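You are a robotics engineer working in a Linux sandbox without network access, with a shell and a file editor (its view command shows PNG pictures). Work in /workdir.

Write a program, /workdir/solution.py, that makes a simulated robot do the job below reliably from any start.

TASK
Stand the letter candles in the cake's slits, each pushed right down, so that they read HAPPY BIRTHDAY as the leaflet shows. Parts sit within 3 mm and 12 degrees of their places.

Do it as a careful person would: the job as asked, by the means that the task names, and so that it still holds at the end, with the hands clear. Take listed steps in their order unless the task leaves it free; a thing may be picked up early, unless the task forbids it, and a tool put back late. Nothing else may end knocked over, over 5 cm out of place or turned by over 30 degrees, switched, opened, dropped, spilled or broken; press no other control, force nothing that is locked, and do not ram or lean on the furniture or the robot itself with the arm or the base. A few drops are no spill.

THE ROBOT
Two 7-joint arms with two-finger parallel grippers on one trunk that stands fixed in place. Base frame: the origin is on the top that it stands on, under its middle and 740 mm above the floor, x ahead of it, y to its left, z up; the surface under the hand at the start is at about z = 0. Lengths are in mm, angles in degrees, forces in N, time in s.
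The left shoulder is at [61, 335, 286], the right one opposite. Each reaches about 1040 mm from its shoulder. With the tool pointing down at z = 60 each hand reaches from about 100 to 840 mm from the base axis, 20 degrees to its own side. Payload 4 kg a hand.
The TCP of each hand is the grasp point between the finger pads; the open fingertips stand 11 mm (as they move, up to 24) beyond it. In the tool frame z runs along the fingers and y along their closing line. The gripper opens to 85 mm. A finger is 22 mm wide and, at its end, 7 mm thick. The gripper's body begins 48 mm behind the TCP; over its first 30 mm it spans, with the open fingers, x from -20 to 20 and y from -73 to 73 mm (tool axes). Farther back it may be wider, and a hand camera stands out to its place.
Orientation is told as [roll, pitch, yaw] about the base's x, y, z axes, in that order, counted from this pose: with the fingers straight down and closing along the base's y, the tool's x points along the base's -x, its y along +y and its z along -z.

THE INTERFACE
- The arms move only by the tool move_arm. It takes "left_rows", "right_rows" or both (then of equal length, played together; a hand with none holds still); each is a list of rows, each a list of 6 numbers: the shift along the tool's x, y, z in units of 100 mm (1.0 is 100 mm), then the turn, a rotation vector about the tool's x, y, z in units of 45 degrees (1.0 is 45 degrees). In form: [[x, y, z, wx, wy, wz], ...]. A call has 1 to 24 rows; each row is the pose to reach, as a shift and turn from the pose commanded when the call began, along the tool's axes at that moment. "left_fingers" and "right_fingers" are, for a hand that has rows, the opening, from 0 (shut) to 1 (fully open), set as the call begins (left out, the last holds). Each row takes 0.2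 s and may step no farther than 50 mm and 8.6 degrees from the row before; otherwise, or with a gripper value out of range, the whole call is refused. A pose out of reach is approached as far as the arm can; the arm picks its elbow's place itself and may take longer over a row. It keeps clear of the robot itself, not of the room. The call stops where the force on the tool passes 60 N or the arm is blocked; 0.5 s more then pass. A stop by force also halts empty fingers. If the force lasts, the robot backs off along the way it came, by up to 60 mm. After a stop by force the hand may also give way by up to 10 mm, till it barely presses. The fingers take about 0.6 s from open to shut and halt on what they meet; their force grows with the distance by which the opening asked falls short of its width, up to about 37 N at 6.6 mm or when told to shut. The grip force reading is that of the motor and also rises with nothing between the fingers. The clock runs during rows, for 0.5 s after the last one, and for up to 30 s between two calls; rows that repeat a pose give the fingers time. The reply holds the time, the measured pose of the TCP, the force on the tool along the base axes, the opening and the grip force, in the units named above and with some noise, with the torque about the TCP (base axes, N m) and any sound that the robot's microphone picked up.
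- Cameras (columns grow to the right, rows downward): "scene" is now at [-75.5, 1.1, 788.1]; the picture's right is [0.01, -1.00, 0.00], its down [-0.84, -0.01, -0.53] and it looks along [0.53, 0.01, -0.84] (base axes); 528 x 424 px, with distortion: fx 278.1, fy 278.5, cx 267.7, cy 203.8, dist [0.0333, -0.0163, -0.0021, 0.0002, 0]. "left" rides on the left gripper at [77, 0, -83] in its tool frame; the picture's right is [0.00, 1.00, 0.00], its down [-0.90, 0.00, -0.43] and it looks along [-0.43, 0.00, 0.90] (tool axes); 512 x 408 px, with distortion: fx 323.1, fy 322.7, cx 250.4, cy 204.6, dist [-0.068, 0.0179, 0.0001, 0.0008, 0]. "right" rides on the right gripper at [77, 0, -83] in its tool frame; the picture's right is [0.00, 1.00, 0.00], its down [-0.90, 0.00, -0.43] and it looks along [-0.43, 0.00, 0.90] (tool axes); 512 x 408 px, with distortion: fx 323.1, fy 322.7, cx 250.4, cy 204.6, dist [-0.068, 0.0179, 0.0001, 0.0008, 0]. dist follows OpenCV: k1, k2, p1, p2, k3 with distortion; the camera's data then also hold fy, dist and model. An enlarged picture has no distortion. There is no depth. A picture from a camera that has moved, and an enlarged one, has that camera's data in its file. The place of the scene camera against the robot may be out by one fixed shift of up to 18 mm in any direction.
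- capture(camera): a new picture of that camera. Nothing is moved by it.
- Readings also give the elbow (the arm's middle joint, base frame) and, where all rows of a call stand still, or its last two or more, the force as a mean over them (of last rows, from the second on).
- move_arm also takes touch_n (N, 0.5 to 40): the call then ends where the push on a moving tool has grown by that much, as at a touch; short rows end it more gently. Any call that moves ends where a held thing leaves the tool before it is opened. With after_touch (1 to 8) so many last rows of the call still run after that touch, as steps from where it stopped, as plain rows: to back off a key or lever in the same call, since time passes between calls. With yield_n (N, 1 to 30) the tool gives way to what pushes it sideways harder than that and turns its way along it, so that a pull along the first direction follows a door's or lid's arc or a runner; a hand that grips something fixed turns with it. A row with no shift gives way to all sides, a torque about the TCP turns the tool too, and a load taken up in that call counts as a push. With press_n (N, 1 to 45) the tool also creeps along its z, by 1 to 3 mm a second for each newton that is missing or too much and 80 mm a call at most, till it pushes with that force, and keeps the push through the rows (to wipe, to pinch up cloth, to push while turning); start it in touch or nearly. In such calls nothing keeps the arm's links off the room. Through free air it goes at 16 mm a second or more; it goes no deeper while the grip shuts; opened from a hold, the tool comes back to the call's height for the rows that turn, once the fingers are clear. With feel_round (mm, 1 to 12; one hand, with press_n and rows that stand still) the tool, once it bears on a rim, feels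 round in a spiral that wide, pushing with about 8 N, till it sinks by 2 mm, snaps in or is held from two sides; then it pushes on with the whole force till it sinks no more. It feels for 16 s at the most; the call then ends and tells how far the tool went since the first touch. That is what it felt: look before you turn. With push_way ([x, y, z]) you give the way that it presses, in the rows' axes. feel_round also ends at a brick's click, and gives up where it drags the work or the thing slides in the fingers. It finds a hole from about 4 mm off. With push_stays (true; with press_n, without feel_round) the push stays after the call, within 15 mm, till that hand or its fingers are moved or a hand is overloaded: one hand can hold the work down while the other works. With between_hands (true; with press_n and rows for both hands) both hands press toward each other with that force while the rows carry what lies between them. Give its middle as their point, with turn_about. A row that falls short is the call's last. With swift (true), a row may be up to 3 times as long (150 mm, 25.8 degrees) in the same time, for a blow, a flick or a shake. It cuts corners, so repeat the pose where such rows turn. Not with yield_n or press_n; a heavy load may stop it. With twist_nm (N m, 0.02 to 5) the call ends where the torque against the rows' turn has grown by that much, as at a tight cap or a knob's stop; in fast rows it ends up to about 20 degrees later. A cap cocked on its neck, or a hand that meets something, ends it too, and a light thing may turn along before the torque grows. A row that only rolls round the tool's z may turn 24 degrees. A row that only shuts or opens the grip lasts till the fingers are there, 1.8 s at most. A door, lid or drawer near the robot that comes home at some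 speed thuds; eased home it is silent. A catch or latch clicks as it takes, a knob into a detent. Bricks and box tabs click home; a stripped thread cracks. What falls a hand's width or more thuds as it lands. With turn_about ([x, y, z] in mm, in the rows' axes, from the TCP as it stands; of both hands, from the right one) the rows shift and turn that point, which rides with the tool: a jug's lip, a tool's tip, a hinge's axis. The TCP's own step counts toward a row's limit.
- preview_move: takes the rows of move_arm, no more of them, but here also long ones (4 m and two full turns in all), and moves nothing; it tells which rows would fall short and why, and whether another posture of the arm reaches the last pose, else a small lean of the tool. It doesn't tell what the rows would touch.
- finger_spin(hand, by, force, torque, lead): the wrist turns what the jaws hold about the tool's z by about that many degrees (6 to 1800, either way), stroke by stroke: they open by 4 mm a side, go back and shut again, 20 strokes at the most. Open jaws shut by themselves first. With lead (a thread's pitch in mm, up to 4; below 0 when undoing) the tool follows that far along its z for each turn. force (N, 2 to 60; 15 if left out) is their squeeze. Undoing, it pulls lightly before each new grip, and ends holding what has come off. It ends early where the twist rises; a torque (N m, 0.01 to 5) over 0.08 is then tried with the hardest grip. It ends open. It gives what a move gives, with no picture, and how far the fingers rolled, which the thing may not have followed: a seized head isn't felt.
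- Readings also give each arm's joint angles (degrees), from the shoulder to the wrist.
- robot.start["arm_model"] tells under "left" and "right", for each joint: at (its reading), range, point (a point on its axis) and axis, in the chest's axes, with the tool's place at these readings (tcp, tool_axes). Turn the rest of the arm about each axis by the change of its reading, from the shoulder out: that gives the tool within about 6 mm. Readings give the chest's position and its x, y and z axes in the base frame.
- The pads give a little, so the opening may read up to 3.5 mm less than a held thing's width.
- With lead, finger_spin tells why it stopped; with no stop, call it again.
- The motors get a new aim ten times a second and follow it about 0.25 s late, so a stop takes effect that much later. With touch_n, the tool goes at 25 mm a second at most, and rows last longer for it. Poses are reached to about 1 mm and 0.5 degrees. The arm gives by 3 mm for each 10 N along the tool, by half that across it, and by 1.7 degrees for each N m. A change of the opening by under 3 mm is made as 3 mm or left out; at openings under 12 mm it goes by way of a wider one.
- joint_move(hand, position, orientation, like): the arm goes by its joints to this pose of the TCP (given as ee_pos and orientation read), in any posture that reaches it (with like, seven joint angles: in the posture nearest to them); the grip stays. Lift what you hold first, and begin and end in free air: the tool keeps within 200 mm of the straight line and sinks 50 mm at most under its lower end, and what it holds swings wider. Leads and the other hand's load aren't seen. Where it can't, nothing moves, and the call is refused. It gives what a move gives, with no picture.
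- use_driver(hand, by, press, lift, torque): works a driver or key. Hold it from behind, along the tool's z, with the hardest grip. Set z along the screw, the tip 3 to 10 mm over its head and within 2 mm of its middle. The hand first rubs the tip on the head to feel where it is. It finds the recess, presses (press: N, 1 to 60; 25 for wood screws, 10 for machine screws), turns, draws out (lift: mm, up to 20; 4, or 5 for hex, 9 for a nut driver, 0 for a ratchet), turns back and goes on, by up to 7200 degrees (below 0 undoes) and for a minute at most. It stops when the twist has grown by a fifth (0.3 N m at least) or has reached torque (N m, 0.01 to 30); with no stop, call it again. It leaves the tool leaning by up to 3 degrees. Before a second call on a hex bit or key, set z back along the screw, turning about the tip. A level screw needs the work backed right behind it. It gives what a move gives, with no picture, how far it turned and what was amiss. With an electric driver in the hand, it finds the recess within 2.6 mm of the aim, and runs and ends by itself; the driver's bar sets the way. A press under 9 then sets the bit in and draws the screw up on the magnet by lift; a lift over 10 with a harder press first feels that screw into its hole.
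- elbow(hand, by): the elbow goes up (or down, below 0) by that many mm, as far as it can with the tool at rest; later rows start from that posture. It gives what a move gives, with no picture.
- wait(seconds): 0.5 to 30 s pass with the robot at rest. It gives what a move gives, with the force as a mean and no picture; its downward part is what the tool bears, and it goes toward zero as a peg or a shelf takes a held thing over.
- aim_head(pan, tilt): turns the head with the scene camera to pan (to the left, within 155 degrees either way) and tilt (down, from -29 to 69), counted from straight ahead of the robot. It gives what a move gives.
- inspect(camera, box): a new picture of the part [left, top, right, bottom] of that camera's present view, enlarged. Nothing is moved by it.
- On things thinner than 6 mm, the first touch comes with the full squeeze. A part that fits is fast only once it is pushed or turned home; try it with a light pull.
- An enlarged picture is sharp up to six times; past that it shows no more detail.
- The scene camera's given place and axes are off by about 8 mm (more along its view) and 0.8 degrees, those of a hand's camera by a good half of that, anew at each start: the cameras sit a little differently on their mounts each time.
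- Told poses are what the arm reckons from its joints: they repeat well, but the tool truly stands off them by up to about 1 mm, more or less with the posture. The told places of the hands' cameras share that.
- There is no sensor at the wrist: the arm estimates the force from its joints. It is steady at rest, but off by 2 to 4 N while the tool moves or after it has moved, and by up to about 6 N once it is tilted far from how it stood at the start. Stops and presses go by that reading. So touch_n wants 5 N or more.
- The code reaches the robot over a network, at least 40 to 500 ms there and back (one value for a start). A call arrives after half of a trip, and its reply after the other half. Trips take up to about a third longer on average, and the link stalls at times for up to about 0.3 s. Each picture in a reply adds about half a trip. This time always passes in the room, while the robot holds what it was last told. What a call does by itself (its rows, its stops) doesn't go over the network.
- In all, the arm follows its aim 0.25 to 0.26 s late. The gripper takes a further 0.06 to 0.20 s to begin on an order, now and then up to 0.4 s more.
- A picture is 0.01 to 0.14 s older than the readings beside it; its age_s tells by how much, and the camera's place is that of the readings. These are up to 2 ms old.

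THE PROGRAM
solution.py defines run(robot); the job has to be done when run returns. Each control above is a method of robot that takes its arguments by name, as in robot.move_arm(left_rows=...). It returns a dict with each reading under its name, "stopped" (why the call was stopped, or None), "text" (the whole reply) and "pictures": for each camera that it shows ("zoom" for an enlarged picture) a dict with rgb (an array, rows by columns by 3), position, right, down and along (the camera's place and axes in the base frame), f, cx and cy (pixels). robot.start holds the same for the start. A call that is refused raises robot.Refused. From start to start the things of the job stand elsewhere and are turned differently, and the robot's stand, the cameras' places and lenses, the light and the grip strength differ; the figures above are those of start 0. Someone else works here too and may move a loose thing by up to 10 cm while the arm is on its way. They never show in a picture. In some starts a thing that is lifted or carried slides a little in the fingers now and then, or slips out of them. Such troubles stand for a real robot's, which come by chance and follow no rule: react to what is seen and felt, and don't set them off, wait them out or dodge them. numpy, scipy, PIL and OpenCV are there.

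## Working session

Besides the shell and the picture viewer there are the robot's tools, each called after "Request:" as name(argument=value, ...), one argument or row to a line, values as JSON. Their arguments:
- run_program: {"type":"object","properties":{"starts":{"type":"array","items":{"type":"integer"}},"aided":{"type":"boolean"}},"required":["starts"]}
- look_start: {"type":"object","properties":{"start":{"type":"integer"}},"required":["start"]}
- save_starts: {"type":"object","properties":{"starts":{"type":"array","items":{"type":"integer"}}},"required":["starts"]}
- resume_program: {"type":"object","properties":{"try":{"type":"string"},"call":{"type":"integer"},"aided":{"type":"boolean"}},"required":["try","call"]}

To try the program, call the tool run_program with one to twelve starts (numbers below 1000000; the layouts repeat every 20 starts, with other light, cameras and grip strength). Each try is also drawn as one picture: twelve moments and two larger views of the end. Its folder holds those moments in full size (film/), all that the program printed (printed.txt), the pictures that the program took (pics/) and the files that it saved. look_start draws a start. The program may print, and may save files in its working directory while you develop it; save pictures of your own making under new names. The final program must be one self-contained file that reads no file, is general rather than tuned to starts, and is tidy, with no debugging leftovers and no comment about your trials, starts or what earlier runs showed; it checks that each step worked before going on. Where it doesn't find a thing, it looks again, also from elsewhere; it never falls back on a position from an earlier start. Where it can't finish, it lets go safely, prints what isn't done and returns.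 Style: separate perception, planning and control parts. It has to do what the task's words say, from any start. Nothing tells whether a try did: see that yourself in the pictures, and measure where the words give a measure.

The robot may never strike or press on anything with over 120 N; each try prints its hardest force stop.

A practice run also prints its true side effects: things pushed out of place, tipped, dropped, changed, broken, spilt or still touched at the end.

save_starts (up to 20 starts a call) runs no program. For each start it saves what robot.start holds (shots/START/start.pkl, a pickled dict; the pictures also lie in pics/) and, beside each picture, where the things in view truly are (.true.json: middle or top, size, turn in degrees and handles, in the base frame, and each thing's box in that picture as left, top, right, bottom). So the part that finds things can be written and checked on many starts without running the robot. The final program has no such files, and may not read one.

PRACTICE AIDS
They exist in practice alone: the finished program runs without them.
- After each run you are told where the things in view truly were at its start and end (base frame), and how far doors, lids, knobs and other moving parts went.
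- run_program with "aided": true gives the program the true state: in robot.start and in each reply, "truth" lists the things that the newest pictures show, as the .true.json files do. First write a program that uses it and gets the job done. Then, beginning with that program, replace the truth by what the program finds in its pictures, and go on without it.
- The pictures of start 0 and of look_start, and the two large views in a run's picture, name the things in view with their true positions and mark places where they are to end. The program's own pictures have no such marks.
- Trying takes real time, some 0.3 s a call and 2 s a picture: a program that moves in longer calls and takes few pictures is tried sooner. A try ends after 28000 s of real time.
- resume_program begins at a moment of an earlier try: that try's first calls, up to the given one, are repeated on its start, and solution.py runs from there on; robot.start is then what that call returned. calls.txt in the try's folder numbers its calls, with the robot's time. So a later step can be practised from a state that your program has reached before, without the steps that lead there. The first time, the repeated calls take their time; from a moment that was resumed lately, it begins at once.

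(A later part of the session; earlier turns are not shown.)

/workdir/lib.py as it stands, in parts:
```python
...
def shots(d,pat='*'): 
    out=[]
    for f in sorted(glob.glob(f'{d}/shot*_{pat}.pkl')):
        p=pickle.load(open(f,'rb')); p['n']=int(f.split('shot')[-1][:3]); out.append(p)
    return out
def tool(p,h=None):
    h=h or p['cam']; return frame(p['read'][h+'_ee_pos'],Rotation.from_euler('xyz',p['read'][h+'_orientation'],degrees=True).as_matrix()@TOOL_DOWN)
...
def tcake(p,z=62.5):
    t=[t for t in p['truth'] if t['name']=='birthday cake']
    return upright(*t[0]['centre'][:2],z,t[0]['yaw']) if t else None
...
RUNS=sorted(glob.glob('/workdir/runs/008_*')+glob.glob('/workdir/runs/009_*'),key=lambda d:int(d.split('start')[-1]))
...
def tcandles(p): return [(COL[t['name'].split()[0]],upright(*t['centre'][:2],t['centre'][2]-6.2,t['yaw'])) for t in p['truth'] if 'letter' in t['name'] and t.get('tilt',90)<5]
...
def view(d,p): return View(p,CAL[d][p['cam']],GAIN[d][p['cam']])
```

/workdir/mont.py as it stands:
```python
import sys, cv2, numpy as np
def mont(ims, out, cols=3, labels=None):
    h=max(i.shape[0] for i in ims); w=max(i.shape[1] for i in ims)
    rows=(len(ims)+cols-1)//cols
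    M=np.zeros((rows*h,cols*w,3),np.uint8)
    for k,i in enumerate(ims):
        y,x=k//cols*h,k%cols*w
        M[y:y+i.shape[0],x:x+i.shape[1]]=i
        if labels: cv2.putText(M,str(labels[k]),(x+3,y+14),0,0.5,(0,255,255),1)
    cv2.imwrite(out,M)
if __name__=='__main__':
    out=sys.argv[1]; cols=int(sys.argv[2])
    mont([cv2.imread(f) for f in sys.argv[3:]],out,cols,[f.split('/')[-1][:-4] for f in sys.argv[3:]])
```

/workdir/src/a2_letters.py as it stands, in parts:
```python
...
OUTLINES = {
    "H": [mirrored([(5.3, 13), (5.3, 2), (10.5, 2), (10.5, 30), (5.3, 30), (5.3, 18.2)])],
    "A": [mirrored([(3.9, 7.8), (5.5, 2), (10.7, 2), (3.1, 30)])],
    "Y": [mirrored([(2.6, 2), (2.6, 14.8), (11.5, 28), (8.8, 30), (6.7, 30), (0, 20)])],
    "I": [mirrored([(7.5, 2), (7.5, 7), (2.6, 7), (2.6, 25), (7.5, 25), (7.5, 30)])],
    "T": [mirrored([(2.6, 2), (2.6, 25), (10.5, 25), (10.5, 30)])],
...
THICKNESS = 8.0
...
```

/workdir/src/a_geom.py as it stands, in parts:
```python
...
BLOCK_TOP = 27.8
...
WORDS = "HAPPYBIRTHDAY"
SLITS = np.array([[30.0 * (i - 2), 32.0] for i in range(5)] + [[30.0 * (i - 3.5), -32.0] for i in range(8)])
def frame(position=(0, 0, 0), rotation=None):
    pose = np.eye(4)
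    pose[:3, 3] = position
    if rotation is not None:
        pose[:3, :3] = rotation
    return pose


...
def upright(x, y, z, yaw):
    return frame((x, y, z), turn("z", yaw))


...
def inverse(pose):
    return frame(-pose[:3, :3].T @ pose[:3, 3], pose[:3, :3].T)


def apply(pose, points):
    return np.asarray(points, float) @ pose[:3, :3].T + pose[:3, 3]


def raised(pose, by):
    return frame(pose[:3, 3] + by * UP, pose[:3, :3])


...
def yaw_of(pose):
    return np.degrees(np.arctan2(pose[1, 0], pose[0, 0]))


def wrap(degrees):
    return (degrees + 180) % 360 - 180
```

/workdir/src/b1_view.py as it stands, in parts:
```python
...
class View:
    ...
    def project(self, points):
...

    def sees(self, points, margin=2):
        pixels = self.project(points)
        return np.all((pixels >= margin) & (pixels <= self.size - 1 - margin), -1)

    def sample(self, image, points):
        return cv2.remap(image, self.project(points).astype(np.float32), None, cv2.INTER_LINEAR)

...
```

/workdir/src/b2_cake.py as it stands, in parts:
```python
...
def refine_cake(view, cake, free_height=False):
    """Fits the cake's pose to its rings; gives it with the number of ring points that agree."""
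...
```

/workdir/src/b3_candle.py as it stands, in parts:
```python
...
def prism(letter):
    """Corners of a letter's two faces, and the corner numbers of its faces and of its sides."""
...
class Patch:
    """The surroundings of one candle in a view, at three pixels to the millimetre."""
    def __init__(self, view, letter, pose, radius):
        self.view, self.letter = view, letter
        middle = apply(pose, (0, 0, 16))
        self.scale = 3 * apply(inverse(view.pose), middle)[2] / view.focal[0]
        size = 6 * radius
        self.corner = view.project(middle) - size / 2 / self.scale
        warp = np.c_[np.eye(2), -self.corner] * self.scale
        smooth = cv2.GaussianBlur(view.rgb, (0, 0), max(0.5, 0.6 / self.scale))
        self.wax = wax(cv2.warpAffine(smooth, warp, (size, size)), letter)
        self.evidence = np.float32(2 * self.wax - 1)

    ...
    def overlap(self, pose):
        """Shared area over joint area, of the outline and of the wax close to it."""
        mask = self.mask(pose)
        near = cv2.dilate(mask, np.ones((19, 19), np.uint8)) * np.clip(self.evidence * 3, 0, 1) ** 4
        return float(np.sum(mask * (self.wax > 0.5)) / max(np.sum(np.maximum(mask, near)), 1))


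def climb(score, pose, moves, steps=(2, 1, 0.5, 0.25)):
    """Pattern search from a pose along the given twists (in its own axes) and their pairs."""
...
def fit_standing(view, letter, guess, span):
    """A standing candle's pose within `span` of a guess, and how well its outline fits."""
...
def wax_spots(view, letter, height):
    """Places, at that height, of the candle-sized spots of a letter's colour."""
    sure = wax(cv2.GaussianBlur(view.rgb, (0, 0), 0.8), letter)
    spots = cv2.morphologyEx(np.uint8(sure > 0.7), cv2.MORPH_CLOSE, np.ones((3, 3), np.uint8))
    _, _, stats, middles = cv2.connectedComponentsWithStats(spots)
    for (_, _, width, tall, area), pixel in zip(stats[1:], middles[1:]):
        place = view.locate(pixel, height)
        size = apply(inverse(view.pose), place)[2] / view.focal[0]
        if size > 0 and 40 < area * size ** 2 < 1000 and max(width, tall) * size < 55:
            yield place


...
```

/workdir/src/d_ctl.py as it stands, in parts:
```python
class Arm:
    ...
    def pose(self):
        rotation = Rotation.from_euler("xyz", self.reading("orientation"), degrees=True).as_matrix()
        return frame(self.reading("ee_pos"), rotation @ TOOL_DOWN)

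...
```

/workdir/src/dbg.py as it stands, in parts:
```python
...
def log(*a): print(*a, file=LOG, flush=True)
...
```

View /workdir/my/a.png

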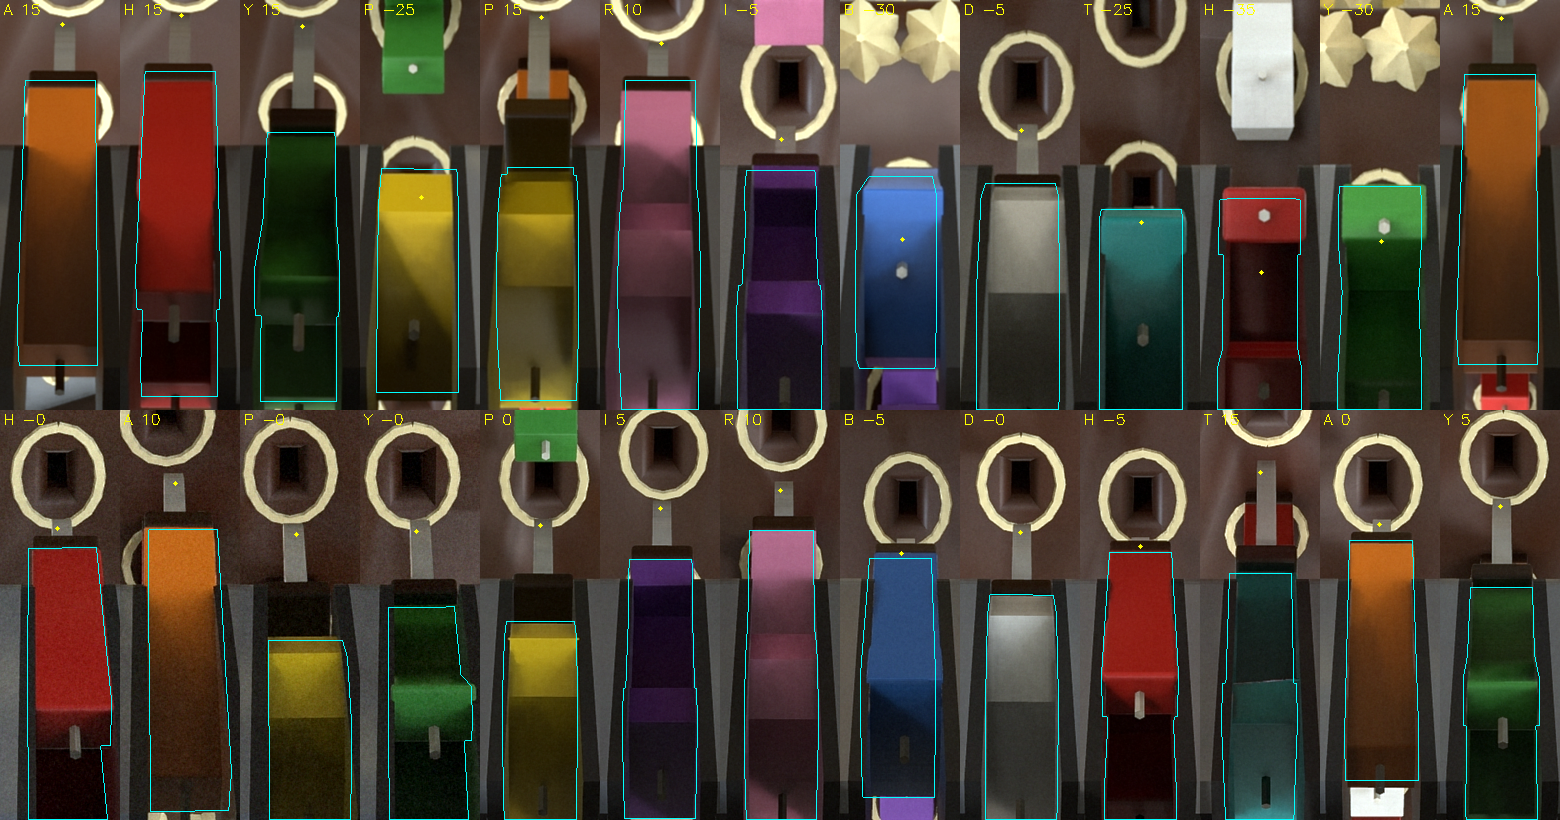

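```bash
cd /workdir; cat > src/b4_edges.py <<'E'


@functools.cache
def wire(letter):
    """Points along all edges of a letter, with the edges' directions."""
    corners, _, sides = prism(letter)
    points, directions = [], []
    for a, b in corners[np.r_[sides[:, :2], sides[:, 2:], sides[:, ::3]]]:
        count = max(1, round(np.linalg.norm(b - a) / 1.3))
        points += [a + (b - a) * (k + 1) / (count + 1) for k in range(count)]
        directions += [(b - a) / np.linalg.norm(b - a)] * count
    return np.array(points), np.array(directions)


@functools.cache
def solid(letter):
    """Where the letter's face has wax: ten cells to the millimetre, from x = -20 and z = -5."""
    cells = np.zeros((400, 400), np.uint8)
    cv2.fillPoly(cells, [np.int32(np.round(10 * (np.array(loop) + (20, 5)))) for loop in OUTLINES[letter]], 1)
    return cv2.erode(cells, np.ones((3, 3), np.uint8)) > 0


class Edges:
    """Scores poses close to a given one by the contrast along the letter's visible edges."""

    def __init__(self, view, letter, pose, across_only=False):
        points, directions = wire(letter)
        rays = apply(inverse(pose), view.pose[:3, 3]) - points
        way = points[:, None] + (rays / np.linalg.norm(rays, axis=1)[:, None])[:, None] * np.arange(0.5, 36, 0.5)[:, None]
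        column, row = np.int32(np.clip(10 * (way[..., ::2] + (20, 5)), 0, 399)).transpose(2, 0, 1)
        keep = ~np.any(solid(letter)[row, column] & (np.abs(way[..., 1]) < THICKNESS / 2 - 0.1), 1)
        if across_only:
            keep &= np.abs(directions[:, 1]) > 0.9
        self.view, self.points = view, points[keep]
        along = view.project(apply(pose, self.points + directions[keep])) - view.project(apply(pose, self.points))
        self.weights = np.linalg.norm(along, axis=1)
        self.normals = along[:, ::-1] * (1, -1) / self.weights[:, None]
        self.weights /= self.weights.sum()
        scale = view.focal[0] / apply(inverse(view.pose), pose[:3, 3])[2]
        shade = cv2.GaussianBlur(np.log(view.rgb + 20), (0, 0), max(0.7, 0.3 * scale))
        self.slopes = [cv2.Sobel(shade, cv2.CV_32F, *order, scale=scale / 8) for order in ((1, 0), (0, 1))]

    def score(self, pose):
        points = apply(pose, self.points)[None]
        x, y = (self.view.sample(slope, points)[0] for slope in self.slopes)
        contrast = np.linalg.norm(x * self.normals[:, :1] + y * self.normals[:, 1:], axis=1)
        return float(self.weights @ (contrast / (contrast + 0.4)))


def sharpen(view, letter, pose):
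    """Moves a standing candle's pose onto the edges in the picture."""
    edges = Edges(view, letter, pose)
    starts = [pose @ frame((x, 0, 0)) for x in (0, -1.5, 1.5, -3, 3)]
    return max((climb(edges.score, start, ON_A_TOP, (0.5, 0.25, 0.12)) for start in starts), key=lambda fit: fit[0])[1]
E
cat > t13.py <<'E'
from lib import *
from collections import defaultdict
for tag in 'ABF':
    R=defaultdict(list)
    for d in RUNS:
        for p in shots(d,tag+'?'):
            v=view(d,p); L=p['tag'][1]; T=tool(p)
            cs=[c for l,c in tcandles(p) if l==L]
            if not cs: continue
            c=min(cs,key=lambda c:np.linalg.norm(c[:2,3]-T[:2,3])); c[2,3]=BLOCK_TOP if tag!='F' else 63.6
            if not v.sees(apply(c,prism(L)[0]),8).all(): continue
            if tag=='F':
                ck,n=refine_cake(v,tcake(p) if tcake(p) is not None else tcake(shots(d,'end')[0])); 
                k=np.linalg.norm(SLITS-apply(inverse(ck),c[:3,3])[:2],axis=1).argmin()
                if n<15: continue
                c=ck@frame((*SLITS[k],1.1))
            g=c@upright(*np.random.uniform(-3,3,2),0,np.random.uniform(-3,3))
            f,q=fit_standing(v,L,g,6); f2=sharpen(v,L,f); e=inverse(c)@f2; s=np.sign(apply(inverse(c),v.pose[:3,3])[0])
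            R[L].append((s*(inverse(c)@f)[0,3],s*e[0,3],s*e[1,3],wrap(yaw_of(e)),q))
    for L in R: a=np.array(R[L]); print(tag,L,len(a),'mean',a.mean(0)[:4],'sd',a.std(0)[:4],'maxabs',np.abs(a[:,:4]).max(0),'minq',a[:,4].min().round(2))
E
python3 t13.py
```

```text
A H 28 mean [0.15 0.72 0.17 0.01] sd [0.88 0.68 0.63 0.45] maxabs [2.   1.94 1.57 1.09] minq 0.84
A A 28 mean [ 0.86  0.3  -0.05  0.37] sd [0.73 0.81 0.85 0.97] maxabs [2.36 2.3  2.2  2.3 ] minq 0.82
A P 28 mean [ 0.54  0.54 -0.09  0.22] sd [0.59 0.55 0.53 0.68] maxabs [2.04 1.93 1.03 1.45] minq 0.77
A Y 28 mean [ 0.64  0.64 -0.04  0.37] sd [0.82 0.82 0.65 1.08] maxabs [2.04 2.04 1.36 2.26] minq 0.88
A I 14 mean [ 0.05  0.04 -0.14 -0.16] sd [0.79 0.67 0.53 0.73] maxabs [1.41 1.3  0.93 1.57] minq 0.92
A R 14 mean [-0.25  0.09 -0.    0.33] sd [1.06 0.67 0.42 0.5 ] maxabs [2.96 1.52 1.09 1.39] minq 0.74
A B 14 mean [-0.89  0.36 -0.01  0.24] sd [2.24 0.61 0.81 0.52] maxabs [5.31 1.31 1.62 1.42] minq 0.63
A D 14 mean [ 0.13  0.3  -0.02 -0.02] sd [0.82 0.8  0.59 0.46] maxabs [1.29 1.43 1.07 1.13] minq 0.97
A T 14 mean [ 0.5   0.55 -0.15 -0.25] sd [0.66 0.58 0.56 0.44] maxabs [1.45 1.53 1.68 0.99] minq 0.94
B A 23 mean [ 0.09 -0.19 -0.2   0.04] sd [0.73 0.75 0.75 0.55] maxabs [1.41 1.91 2.18 1.46] minq 0.92
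B I 5 mean [-0.29 -0.09  0.14  0.14] sd [0.77 0.74 0.41 0.26] maxabs [1.16 1.   0.72 0.5 ] minq 0.94
B R 9 mean [-0.51 -0.33 -0.03 -0.05] sd [0.56 0.74 0.39 0.36] maxabs [1.22 1.41 0.79 0.61] minq 0.84
B T 2 mean [-0.64 -0.39 -0.   -0.76] sd [0.15 0.02 0.13 0.36] maxabs [0.79 0.41 0.13 1.12] minq 0.93
B H 5 mean [ 0.1   0.02 -0.15 -0.19] sd [0.7  0.75 0.39 0.12] maxabs [1.17 1.17 0.58 0.38] minq 0.9
B Y 7 mean [-0.17 -0.32 -0.12 -0.11] sd [1.19 1.25 0.84 0.42] maxabs [2.23 2.6  1.32 0.94] minq 0.91
B P 9 mean [ 0.13  0.28 -0.24 -0.05] sd [0.92 0.77 0.49 0.4 ] maxabs [1.78 1.48 1.23 0.82] minq 0.92
B B 5 mean [-2.24 -0.37 -0.11  0.02] sd [1.01 0.51 0.81 0.1 ] maxabs [4.07 1.29 1.37 0.14] minq 0.63
B D 4 mean [-0.27  0.07 -0.4   0.02] sd [0.74 0.75 0.81 0.54] maxabs [1.01 0.86 1.64 0.85] minq 0.93
F A 23 mean [ 0.33  0.01  0.05 -0.08] sd [0.84 0.26 0.3  0.82] maxabs [2.95 0.53 0.58 1.87] minq 0.66
F T 2 mean [-0.52  0.23 -0.31 -1.13] sd [0.56 0.07 0.08 0.5 ] maxabs [1.07 0.3  0.38 1.62] minq 0.92
F Y 6 mean [-0.07 -0.21  0.06  0.17] sd [0.24 0.18 0.21 0.3 ] maxabs [0.5  0.5  0.32 0.64] minq 0.94
F R 6 mean [-0.    0.06  0.04 -0.38] sd [0.31 0.26 0.18 0.41] maxabs [0.43 0.43 0.31 0.79] minq 0.95
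F P 7 mean [-0.63  0.01  0.02 -0.14] sd [0.68 0.27 0.23 0.43] maxabs [1.59 0.43 0.37 0.73] minq 0.83
F I 5 mean [-1.14 -0.22  0.17 -0.34] sd [1.36 0.32 0.19 0.63] maxabs [3.85 0.53 0.31 0.94] minq 0.71
F D 4 mean [-0.37  0.13  0.05 -0.52] sd [0.46 0.16 0.26 0.05] maxabs [0.85 0.27 0.46 0.58] minq 0.91
F H 3 mean [-2.09  0.03 -0.    0.31] sd [3.02 0.31 0.15 0.53] maxabs [6.36 0.47 0.2  1.06] minq 0.5
F B 1 mean [-3.81 -1.32 -0.24 -0.73] sd [0. 0. 0. 0.] maxabs [3.81 1.32 0.24 0.73] minq 0.85src:449: RuntimeWarning: invalid value encountered in divide
```

```bash
cd /workdir; cat >> src/b4_edges.py <<'E'


def fit_held(view, letter, pose, span=7):
    """Pose of a candle between the fingers, which may have slid along its face from the given pose."""
    edges = Edges(view, letter, pose, across_only=True)

    def score(trial):
        return edges.score(trial) - 0.002 * np.sum((trial[:3, 3] - pose[:3, 3]) ** 2)
    shifts = np.arange(-span, span + 0.1, 0.5)
    start = max((pose @ frame((x, 0, z)) for x in shifts for z in shifts), key=score)
    contrast, fitted = climb(score, start, [(1, 0, 0, 0, 0, 0), (0, 0, 1, 0, 0, 0)], (0.25, 0.1))
    return fitted, contrast
E
cat > t14.py <<'E'
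from lib import *
from collections import defaultdict
R=defaultdict(list); np.random.seed(0)
for d in RUNS:
    for p in shots(d,'C?'):
        v=view(d,p); L=p['tag'][1]; T=tool(p)
        t=min([t for t in p['truth'] if 'letter' in t['name']],key=lambda t:np.linalg.norm(t['centre']-T[:3,3]))
        c=upright(*t['centre'][:2],t['centre'][2]-6.2,t['yaw']); c=c@frame((0,apply(inverse(c),T[:3,3])[1],0))
        s=np.sign(apply(inverse(c),v.pose[:3,3])[0])
        f0,q=fit_held(v,L,c); e0=apply(inverse(c),f0[:3,3])
        sl=[(3,0,0),(-3,0,0),(0,0,-3),(0,0,-5),(5,0,0)][np.random.randint(5)]
        f1,q=fit_held(v,L,f0@frame(-np.array(sl))); e1=apply(inverse(f0),f1[:3,3])
        R[L].append((s*e0[0],e0[2],s*e1[0],e1[2],q))
for L in R: a=np.array(R[L]); print(L,len(a),'mean',a.mean(0),'sd',a.std(0)[:4],'maxabs',np.abs(a[:,:4]).max(0),'minq',a[:,4].min().round(2))
E
python3 t14.py
```

```text
H 28 mean [0.81 1.   0.26 0.38 0.48] sd [0.65 0.63 0.46 0.57] maxabs [1.8  2.25 1.3  1.65] minq 0.31
A 28 mean [0.87 1.38 0.17 0.29 0.58] sd [0.44 0.92 0.22 0.5 ] maxabs [1.9  3.05 0.65 2.25] minq 0.39
P 28 mean [ 1.01 -0.12  0.72  0.29  0.45] sd [1.49 1.39 1.28 1.48] maxabs [4.9  3.55 4.35 3.65] minq 0.33
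Y 28 mean [0.77 0.74 0.34 0.43 0.44] sd [0.6  0.84 0.68 0.94] maxabs [2.35 1.9  2.1  2.6 ] minq 0.28
I 14 mean [ 0.2   0.33 -0.04 -0.01  0.57] sd [0.5  0.6  0.27 0.46] maxabs [1.   1.5  0.6  1.15] minq 0.46
R 14 mean [0.28 0.65 1.09 0.59 0.37] sd [0.62 0.4  1.58 0.82] maxabs [1.8  1.35 6.35 1.85] minq 0.3
B 14 mean [0.52 0.64 0.83 0.75 0.46] sd [1.63 1.62 1.74 1.39] maxabs [5.5  3.4  7.   3.25] minq 0.31
D 14 mean [1.26 0.61 0.39 0.2  0.44] sd [1.56 0.92 0.88 1.3 ] maxabs [6.5  1.75 2.1  2.95] minq 0.36
T 14 mean [0.45 0.16 0.46 0.93 0.55] sd [0.86 1.07 0.57 0.99] maxabs [1.9  2.1  1.6  2.75] minq 0.36src:449: RuntimeWarning: invalid value encountered in divide
```

```bash
cd /workdir; python3 - <<'E'
s=open('/workdir/src/b4_edges.py').read()
s=s[:s.index("def fit_held")]
s=s.replace("def __init__(self, view, letter, pose, across_only=False):","def __init__(self, view, letter, pose):").replace('''        if across_only:
            keep &= np.abs(directions[:, 1]) > 0.9
''','').replace('''        column, row = np.int32(np.clip(10 * (way[..., ::2] + (20, 5)), 0, 399)).transpose(2, 0, 1)
        keep = ~np.any(solid(letter)[row, column] & (np.abs(way[..., 1]) < THICKNESS / 2 - 0.1), 1)
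''','''        keep = ~np.any(in_wax(letter, way), 1)
''').replace("self.weights = np.linalg.norm(along, axis=1)","self.weights = np.linalg.norm(along, axis=1) + 1e-6").replace('''class Edges:''','''def in_wax(letter, points):
    cells = np.int32(np.clip(10 * (points[..., ::2] + (20, 5)), 0, 399))
    return solid(letter)[cells[..., 1], cells[..., 0]] & (np.abs(points[..., 1]) < THICKNESS / 2 - 0.1)


class Edges:''').replace("scale = view.focal[0] / apply(inverse(view.pose), pose[:3, 3])[2]","scale = view.scale(pose[:3, 3])")
s+='''def rim(view, letter, pose):
    """Points along the side of a letter that a camera sees edge-on, a little past both ends."""
    eye = apply(inverse(pose), view.pose[:3, 3]) * (1, 0, 1)
    corners = prism(letter)[0] * (1, 0, 1) - eye
    angles, ranges = np.arctan2(corners[:, 0], -corners[:, 2]), np.linalg.norm(corners, axis=1)
    fan = np.linspace(angles.min() - 0.01, angles.max() + 0.01, 240)
    rays, depths = np.c_[np.sin(fan), 0 * fan, -np.cos(fan)], np.arange(ranges.min(), ranges.max(), 0.2)
    hits = in_wax(letter, eye + rays[:, None] * depths[:, None])
    met = hits.any(1)
    return eye + rays * np.interp(fan, fan[met], depths[hits.argmax(1)][met])[:, None]


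def cross_edges(view, pose):
    scale = view.scale(pose[:3, 3])
    shade = cv2.GaussianBlur(np.log(view.rgb + 20), (0, 0), sigmaX=1.2 * scale, sigmaY=0.25 * scale)
    contrast = np.linalg.norm(cv2.Sobel(shade, cv2.CV_32F, 0, 1, scale=scale / 8), axis=2)
    return contrast / (contrast + 0.5)


def measure_slide(letter, before, after):
    """How far a held candle slid along its face between two (view, expected pose) pairs, and how sure that is."""
    points = rim(before[0], letter, before[1])
    steps = np.arange(-9, 9.1, 0.3)
    slides = np.array([(x, 0, z) for x in steps for z in steps])
    profiles = [view.sample(cross_edges(view, pose), apply(pose, points + shifts[:, None]))
                for (view, pose), shifts in ((before, np.zeros((1, 3))), (after, slides))]
    first, others = (p - p.mean(1, keepdims=True) for p in profiles)
    likeness = others @ first[0] / (np.linalg.norm(others, axis=1) * np.linalg.norm(first) + 1e-6)
    best = np.argmax(likeness - 0.003 * np.sum(slides ** 2, 1))
    return slides[best], float(likeness[best])


def fit_in_slit(view, letter, seat):
    """How high a candle stands above its seat, and how well its outline fits there."""
    patch = Patch(view, letter, raised(seat, 6), 34)
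    height = max(np.arange(-2, 19, 1.0), key=lambda h: patch.score(raised(seat, h)))
    edges = Edges(view, letter, raised(seat, height))
    height = max(np.arange(-3, 3.1, 0.25) + height, key=lambda h: edges.score(raised(seat, h)))
    return height, patch.overlap(raised(seat, height))
'''
open('/workdir/src/b4_edges.py','w').write(s)
s=open('/workdir/src/b1_view.py').read()
s=s.replace('''    def sees(self''','''    def scale(self, point):
        """Pixels to the millimetre at that point."""
        return self.focal[0] / max(apply(inverse(self.pose), point)[2], 1.0)

    def sees(self''')
open('/workdir/src/b1_view.py','w').write(s)
s=open('/workdir/src/b3_candle.py').read()
s=s.replace("self.scale = 3 * apply(inverse(view.pose), middle)[2] / view.focal[0]","self.scale = 3 / view.scale(middle)").replace("size = apply(inverse(view.pose), place)[2] / view.focal[0]\n        if size > 0 and ","size = 1 / view.scale(place)\n        if ")
open('/workdir/src/b3_candle.py','w').write(s)
E
cat > t15.py <<'E'
from lib import *
for d in RUNS:
    for tag in ('end','cake'):
        p=shots(d,tag)[0]; v=view(d,p); c,n=refine_cake(v,tcake(p))
        R=np.array([fit_in_slit(v,WORDS[k],c@frame((*SLITS[k],1.1))) for k in range(13)])
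        if tag=='end':
            R2=np.array([fit_in_slit(v,WORDS[k],c@frame((*SLITS[k],1.1-8))) for k in range(13)])
            print(d[-7:],'h',' '.join(f'{x:.1f}' for x in R[:,0]),'| q',' '.join(f'{x:.2f}'[1:] for x in R[:,1]),'| +8:',R2[:,0].min().round(1),R2[:,0].max().round(1),end=' ')
        else: print('| empty q',R[:,1].max().round(2),WORDS[R[:,1].argmax()])
E
python3 t15.py
```

```text
_start2 h -0.2 0.2 0.0 0.5 -3.0 1.0 0.2 0.8 0.8 0.2 0.5 0.0 -3.0 | q .85 .92 .90 .90 .76 .97 .92 .92 .94 .87 .98 .93 .75 | +8: 5.0 9.0 | empty q 0.01 D
_start3 h 0.8 0.8 1.0 0.0 -2.0 0.2 -0.2 0.5 0.0 0.2 0.8 -0.2 -2.0 | q .92 .93 .96 .95 .81 .94 .93 .96 .92 .89 .94 .94 .77 | +8: 6.0 9.0 | empty q 0.03 D
_start4 h -0.2 0.5 0.0 0.0 -3.0 0.5 0.2 0.2 0.0 0.0 0.5 -0.2 -3.0 | q .87 .93 .94 .94 .76 .98 .95 .92 .94 .89 .97 .93 .76 | +8: 5.0 8.5 | empty q 0.01 D
_start5 h -0.8 -0.2 0.0 0.0 -3.0 0.5 0.5 -0.2 0.0 -0.2 0.2 0.8 -3.0 | q .92 .93 .93 .92 .80 .95 .93 .92 .93 .86 .92 .94 .75 | +8: 5.0 8.8 | empty q 0.0 D
_start6 h 0.0 -0.2 0.5 0.2 -3.0 0.0 0.5 0.2 0.8 0.5 0.2 -0.2 -2.0 | q .88 .89 .93 .92 .74 .97 .93 .93 .94 .90 .96 .93 .77 | +8: 5.0 8.8 | empty q 0.04 D
_start7 h 0.0 0.2 0.8 0.2 -2.0 0.0 0.2 0.0 0.5 -0.5 0.5 1.0 -3.0 | q .88 .93 .94 .94 .78 .97 .95 .94 .95 .91 .97 .91 .76 | +8: 5.0 9.0 | empty q 0.02 D
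start28 h 0.2 1.0 0.5 0.5 -3.0 0.5 1.2 0.8 0.2 -0.2 0.5 0.2 -3.0 | q .88 .95 .96 .95 .77 .96 .96 .94 .93 .92 .83 .92 .77 | +8: 5.0 9.2 | empty q 0.06 D
start29 h -0.2 -0.2 0.5 0.0 -3.0 0.2 0.2 0.0 0.5 0.5 0.5 0.0 -3.0 | q .87 .92 .93 .94 .73 .97 .95 .95 .95 .91 .92 .93 .74 | +8: 5.0 8.5 | empty q 0.03 D
start30 h 0.0 0.2 0.2 0.0 -3.0 1.0 0.5 -0.5 -0.2 0.8 0.5 0.8 -2.0 | q .89 .95 .94 .95 .78 .97 .94 .95 .94 .93 .88 .90 .81 | +8: 5.0 9.0 | empty q 0.07 D
start31 h 0.0 0.2 0.2 0.2 -3.0 0.8 0.8 0.5 -0.2 -0.2 1.0 0.2 -2.0 | q .82 .92 .91 .92 .75 .97 .91 .92 .94 .90 .93 .94 .79 | +8: 5.0 9.0 | empty q 0.02 D
start32 h 0.5 0.5 0.8 0.8 -2.0 0.0 1.0 0.8 0.8 0.0 0.2 0.2 -2.0 | q .87 .92 .93 .91 .78 .91 .94 .93 .93 .91 .98 .93 .78 | +8: 6.0 9.0 | empty q 0.03 D
start33 h -0.5 0.2 0.2 0.5 -2.0 0.0 0.5 0.0 0.0 0.0 0.2 1.0 -2.0 | q .86 .92 .92 .91 .79 .96 .94 .93 .95 .91 .96 .93 .81 | +8: 6.0 9.0 | empty q 0.02 D
start34 h 0.8 1.0 1.0 1.2 -2.0 1.2 -0.5 0.8 0.2 -0.2 0.2 0.0 -5.0 | q .90 .89 .84 .84 .83 .94 .91 .94 .93 .85 .81 .92 .49 | +8: 3.0 9.2 | empty q 0.0 D
start36 h 0.0 0.5 0.5 0.2 -2.0 0.2 0.2 0.2 0.5 0.2 0.8 0.8 -3.0 | q .87 .90 .93 .93 .77 .96 .94 .93 .94 .87 .97 .93 .73 | +8: 6.0 8.8 | empty q 0.0 Dsrc:453: RuntimeWarning: invalid value encountered in divide
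```

```bash
cd /workdir && ls -la . src runs && wc -l src/* && cat src/a_geom.py src/a2_letters.py src/b1_view.py
```

```text
.:
total 156
drwxr-xr-x  8 agent agent  4096 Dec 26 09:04 .
drwxr-xr-x 22 root  root   4096 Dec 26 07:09 ..
-rw-r--r--  1 agent agent  3531 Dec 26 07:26 base.py
-rw-r--r--  1 agent agent  1877 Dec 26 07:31 cal1.py
-rw-r--r--  1 agent agent  1435 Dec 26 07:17 e1.py
-rw-r--r--  1 agent agent  1530 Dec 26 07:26 e2.py
-rw-r--r--  1 agent agent  1240 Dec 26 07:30 geo.py
-rw-r--r--  1 agent agent   703 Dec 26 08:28 inh.py
-rw-r--r--  1 agent agent  1886 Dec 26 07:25 kin.py
-rw-r--r--  1 agent agent  1508 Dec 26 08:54 lib.py
-rw-r--r--  1 agent agent   592 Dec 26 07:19 mont.py
drwxr-xr-x  2 agent agent  4096 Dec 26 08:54 my
drwxr-xr-x  2 agent agent  4096 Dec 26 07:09 pics
-rw-r--r--  1 agent agent  1501 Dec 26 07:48 plantest.py
drwxr-xr-x 23 agent agent  4096 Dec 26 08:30 runs
drwxr-xr-x 22 agent agent  4096 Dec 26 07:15 shots
-rw-r--r--  1 agent agent   304 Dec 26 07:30 show.py
-rw-r--r--  1 agent agent 17261 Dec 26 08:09 solution.py
drwxr-xr-x  2 agent agent  4096 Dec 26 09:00 src
drwxr-xr-x  3 agent agent  4096 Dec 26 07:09 start0
-rw-r--r--  1 agent agent  1873 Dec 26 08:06 t1.py
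-rw-r--r--  1 agent agent  1541 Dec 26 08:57 t10.py
-rw-r--r--  1 agent agent   884 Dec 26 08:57 t11.py
-rw-r--r--  1 agent agent   738 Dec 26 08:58 t12.py
-rw-r--r--  1 agent agent  1183 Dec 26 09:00 t13.py
-rw-r--r--  1 agent agent   875 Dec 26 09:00 t14.py
-rw-r--r--  1 agent agent   596 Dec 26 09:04 t15.py
-rw-r--r--  1 agent agent   651 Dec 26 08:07 t2.py
-rw-r--r--  1 agent agent  1495 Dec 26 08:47 t3.py
-rw-r--r--  1 agent agent   510 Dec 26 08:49 t4.py
-rw-r--r--  1 agent agent  1841 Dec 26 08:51 t5.py
-rw-r--r--  1 agent agent  1777 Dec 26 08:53 t6.py
-rw-r--r--  1 agent agent  1399 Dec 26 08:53 t7.py
-rw-r--r--  1 agent agent  1604 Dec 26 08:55 t8.py
-rw-r--r--  1 agent agent   798 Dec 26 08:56 t9.py

runs:
total 92
drwxr-xr-x 23 agent agent 4096 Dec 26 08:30 .
drwxr-xr-x  8 agent agent 4096 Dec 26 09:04 ..
drwxr-xr-x  3 agent agent 4096 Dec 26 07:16 002_start1
drwxr-xr-x  4 agent agent 4096 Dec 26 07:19 003_start0
drwxr-xr-x  4 agent agent 4096 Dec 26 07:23 004_start0
drwxr-xr-x  4 agent agent 4096 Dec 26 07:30 005_start0
drwxr-xr-x  4 agent agent 4096 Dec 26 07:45 006_start0
drwxr-xr-x  4 agent agent 4096 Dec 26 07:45 006_start15
drwxr-xr-x  4 agent agent 4096 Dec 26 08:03 007_start1
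drwxr-xr-x  4 agent agent 4096 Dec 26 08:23 008_start2
drwxr-xr-x  4 agent agent 4096 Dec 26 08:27 008_start3
drwxr-xr-x  4 agent agent 4096 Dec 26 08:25 008_start4
drwxr-xr-x  4 agent agent 4096 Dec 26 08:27 008_start5
drwxr-xr-x  4 agent agent 4096 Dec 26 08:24 008_start6
drwxr-xr-x  4 agent agent 4096 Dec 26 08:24 008_start7
drwxr-xr-x  4 agent agent 4096 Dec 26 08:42 009_start28
drwxr-xr-x  4 agent agent 4096 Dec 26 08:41 009_start29
drwxr-xr-x  4 agent agent 4096 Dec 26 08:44 009_start30
drwxr-xr-x  4 agent agent 4096 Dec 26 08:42 009_start31
drwxr-xr-x  4 agent agent 4096 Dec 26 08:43 009_start32
drwxr-xr-x  4 agent agent 4096 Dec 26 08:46 009_start33
drwxr-xr-x  4 agent agent 4096 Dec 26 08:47 009_start34
drwxr-xr-x  4 agent agent 4096 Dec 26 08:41 009_start36

src:
total 68
drwxr-xr-x 2 agent agent 4096 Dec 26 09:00 .
drwxr-xr-x 8 agent agent 4096 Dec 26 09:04 ..
-rw-r--r-- 1 agent agent 1715 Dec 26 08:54 a2_letters.py
-rw-r--r-- 1 agent agent 1938 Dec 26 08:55 a_geom.py
-rw-r--r-- 1 agent agent 2710 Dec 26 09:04 b1_view.py
-rw-r--r-- 1 agent agent 6304 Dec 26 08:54 b2_cake.py
-rw-r--r-- 1 agent agent 7253 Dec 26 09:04 b3_candle.py
-rw-r--r-- 1 agent agent 4935 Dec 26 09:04 b4_edges.py
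-rw-r--r-- 1 agent agent 4534 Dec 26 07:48 c_plan.py
-rw-r--r-- 1 agent agent 2852 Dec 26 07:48 d_ctl.py
-rw-r--r-- 1 agent agent 2699 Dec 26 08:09 dbg.py
-rw-r--r-- 1 agent agent 5415 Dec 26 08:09 e_aid.py
   31 src/a2_letters.py
   77 src/a_geom.py
   56 src/b1_view.py
  117 src/b2_cake.py
  161 src/b3_candle.py
   97 src/b4_edges.py
  106 src/c_plan.py
   66 src/d_ctl.py
   42 src/dbg.py
   94 src/e_aid.py
  847 total
import functools
import itertools
from dataclasses import dataclass

import cv2
import numpy as np
from scipy.optimize import least_squares, minimize
from scipy.spatial.transform import Rotation

UP = np.array([0.0, 0.0, 1.0])
TOOL_DOWN = np.diag([-1.0, 1.0, -1.0])
SIDE = {"left": 1, "right": -1}
OTHER = {"left": "right", "right": "left"}
CAKE_TOP = 62.5
CAKE_SIZE = np.array([274.0, 156.0])
RING = np.array([8.35, 6.4])
RING_SAMPLES = 24
BLOCK_TOP = 27.8
BLOCK_SIZE = np.array([190.0, 140.0])
BOARD_SIZE = np.array([320.0, 200.0])
SPIKE = 20.0
WORDS = "HAPPYBIRTHDAY"
SLITS = np.array([[30.0 * (i - 2), 32.0] for i in range(5)] + [[30.0 * (i - 3.5), -32.0] for i in range(8)])


def frame(position=(0, 0, 0), rotation=None):
    pose = np.eye(4)
    pose[:3, 3] = position
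    if rotation is not None:
        pose[:3, :3] = rotation
    return pose


def turn(axis, degrees):
    c, s = np.cos(np.radians(degrees)), np.sin(np.radians(degrees))
    i, j = {"x": (1, 2), "y": (2, 0), "z": (0, 1)}[axis]
    rotation = np.eye(3)
    rotation[i, i] = rotation[j, j] = c
    rotation[i, j], rotation[j, i] = -s, s
    return rotation


def upright(x, y, z, yaw):
    return frame((x, y, z), turn("z", yaw))


def twist(values):
    return frame(values[:3], Rotation.from_rotvec(values[3:6], degrees=True).as_matrix())


def untwist(pose):
    return np.r_[pose[:3, 3], Rotation.from_matrix(pose[:3, :3]).as_rotvec(degrees=True)]


def inverse(pose):
    return frame(-pose[:3, :3].T @ pose[:3, 3], pose[:3, :3].T)


def apply(pose, points):
    return np.asarray(points, float) @ pose[:3, :3].T + pose[:3, 3]


def raised(pose, by):
    return frame(pose[:3, 3] + by * UP, pose[:3, :3])


def gap(a, b):
    step = untwist(inverse(a) @ b)
    return np.linalg.norm(step[:3]), np.linalg.norm(step[3:])


def yaw_of(pose):
    return np.degrees(np.arctan2(pose[1, 0], pose[0, 0]))


def wrap(degrees):
    return (degrees + 180) % 360 - 180


def mirrored(half):
    return half + [(-x, z) for x, z in reversed(half)]


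# Outlines of the letters, then of their holes: x to the reader's right of the spike, z above the foot.
OUTLINES = {
    "H": [mirrored([(5.3, 13), (5.3, 2), (10.5, 2), (10.5, 30), (5.3, 30), (5.3, 18.2)])],
    "A": [mirrored([(3.9, 7.8), (5.5, 2), (10.7, 2), (3.1, 30)])],
    "Y": [mirrored([(2.6, 2), (2.6, 14.8), (11.5, 28), (8.8, 30), (6.7, 30), (0, 20)])],
    "I": [mirrored([(7.5, 2), (7.5, 7), (2.6, 7), (2.6, 25), (7.5, 25), (7.5, 30)])],
    "T": [mirrored([(2.6, 2), (2.6, 25), (10.5, 25), (10.5, 30)])],
    "P": [[(-10.5, 2), (-5.3, 2), (-5.3, 11.8), (1.8, 11.8), (7.6, 14.5), (10.2, 21), (7.5, 27.5), (2, 30), (-10.5, 30)],
          [(-5.3, 17), (2, 17), (4.6, 21), (2, 25), (-5.3, 25)]],
    "B": [[(-10.5, 2), (2, 2), (8, 4.3), (10.4, 10.5), (8.2, 16.5), (7, 18), (8.3, 22.5), (6.2, 28), (0.5, 30), (-10.5, 30)]],
    "R": [[(-10.5, 2), (-5.3, 2), (-5.3, 13), (-1, 13), (5.4, 2), (11.3, 2), (4.5, 14), (7.3, 15.6), (9.6, 22), (7.3, 28),
           (1.7, 30), (-10.5, 30)]],
    "D": [[(-10.5, 2), (-3, 2), (6.4, 5.8), (10.6, 16), (6.4, 26.2), (-3, 30), (-10.5, 30)],
          [(-5.3, 7), (2.5, 10), (5, 16), (2.5, 22), (-5.3, 25)]],
}
THICKNESS = 8.0

# Wax colours: hue and its leeway in degrees, least and most saturation, least brightness.
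COLOURS = {
    "H": (3, 12, 0.47, 1.1, 40), "A": (27, 8, 0.62, 1.1, 55), "P": (50, 10, 0.55, 1.1, 45),
    "Y": (110, 35, 0.28, 1.1, 28), "T": (175, 22, 0.30, 1.1, 35), "B": (218, 20, 0.40, 1.1, 35),
    "I": (275, 30, 0.26, 1.1, 32), "R": (338, 19, 0.24, 0.58, 52), "D": (0, 360, -0.1, 0.19, 58),
}
WOOD = (27, 20, 0.22, 0.62, 25)
CREAM = np.array([143.0, 135.0, 103.0])


# ---------------------------------------------------------------- perception: cameras

class View:
    """A picture with its camera model; `mount` corrects the camera's told pose, `gain` its colour cast."""

    def __init__(self, picture, mount=np.eye(4), gain=np.ones(3)):
        u, _, v = np.linalg.svd(np.c_[picture["right"], picture["down"], picture["along"]])
        self.told = frame(picture["position"], u @ v)
        self.pose = self.told @ mount
        self.rgb = np.asarray(picture["rgb"], np.float32) * np.float32(gain)
        self.focal = np.array([picture["f"], picture.get("fy", picture["f"])])
        self.centre = np.array([picture["cx"], picture["cy"]])
        self.dist = np.array(picture.get("dist", np.zeros(5)), float)
        self.size = np.array(self.rgb.shape[1::-1])

    def project(self, points):
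        local = (np.asarray(points, float) - self.pose[:3, 3]) @ self.pose[:3, :3]
        depth = np.maximum(local[..., 2], 1.0)
        x, y = local[..., 0] / depth, local[..., 1] / depth
        k1, k2, p1, p2, _ = self.dist
        r = np.minimum(x * x + y * y, 2.5)
        g = 1 + r * (k1 + k2 * r)
        u = x * g + 2 * p1 * x * y + p2 * (r + 2 * x * x)
        v = y * g + p1 * (r + 2 * y * y) + 2 * p2 * x * y
        return np.stack([u, v], -1) * self.focal + self.centre

    def locate(self, pixel, height):
        """The point at that height which the pixel shows."""
        flat = cv2.undistortPoints(np.array([[(pixel - self.centre) / self.focal]]), np.eye(3), self.dist)
        ray = self.pose[:3, :3] @ np.r_[flat.ravel(), 1]
        return self.pose[:3, 3] + ray * (height - self.pose[2, 3]) / ray[2]

    def scale(self, point):
        """Pixels to the millimetre at that point."""
        return self.focal[0] / max(apply(inverse(self.pose), point)[2], 1.0)

    def sees(self, points, margin=2):
        pixels = self.project(points)
        return np.all((pixels >= margin) & (pixels <= self.size - 1 - margin), -1)

    def sample(self, image, points):
        return cv2.remap(image, self.project(points).astype(np.float32), None, cv2.INTER_LINEAR)

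    def box(self, centre, radius):
        """The part of the picture that holds a ball of that radius."""
        corners = self.project(centre + radius * np.r_[self.pose[:3, :2].T, -self.pose[:3, :2].T])
        low = np.clip(corners.min(0), 0, self.size - 24)
        return np.r_[low, np.clip(corners.max(0), low + 24, self.size)].astype(int).tolist()


def plane_grid(plane, width, height, step):
    x, y = (step * np.arange(-round(side / 2 / step), round(side / 2 / step) + 1) for side in (width, height))
    x, y = np.meshgrid(x, y)
    return apply(plane, np.stack([x, y, 0 * x], -1))
```

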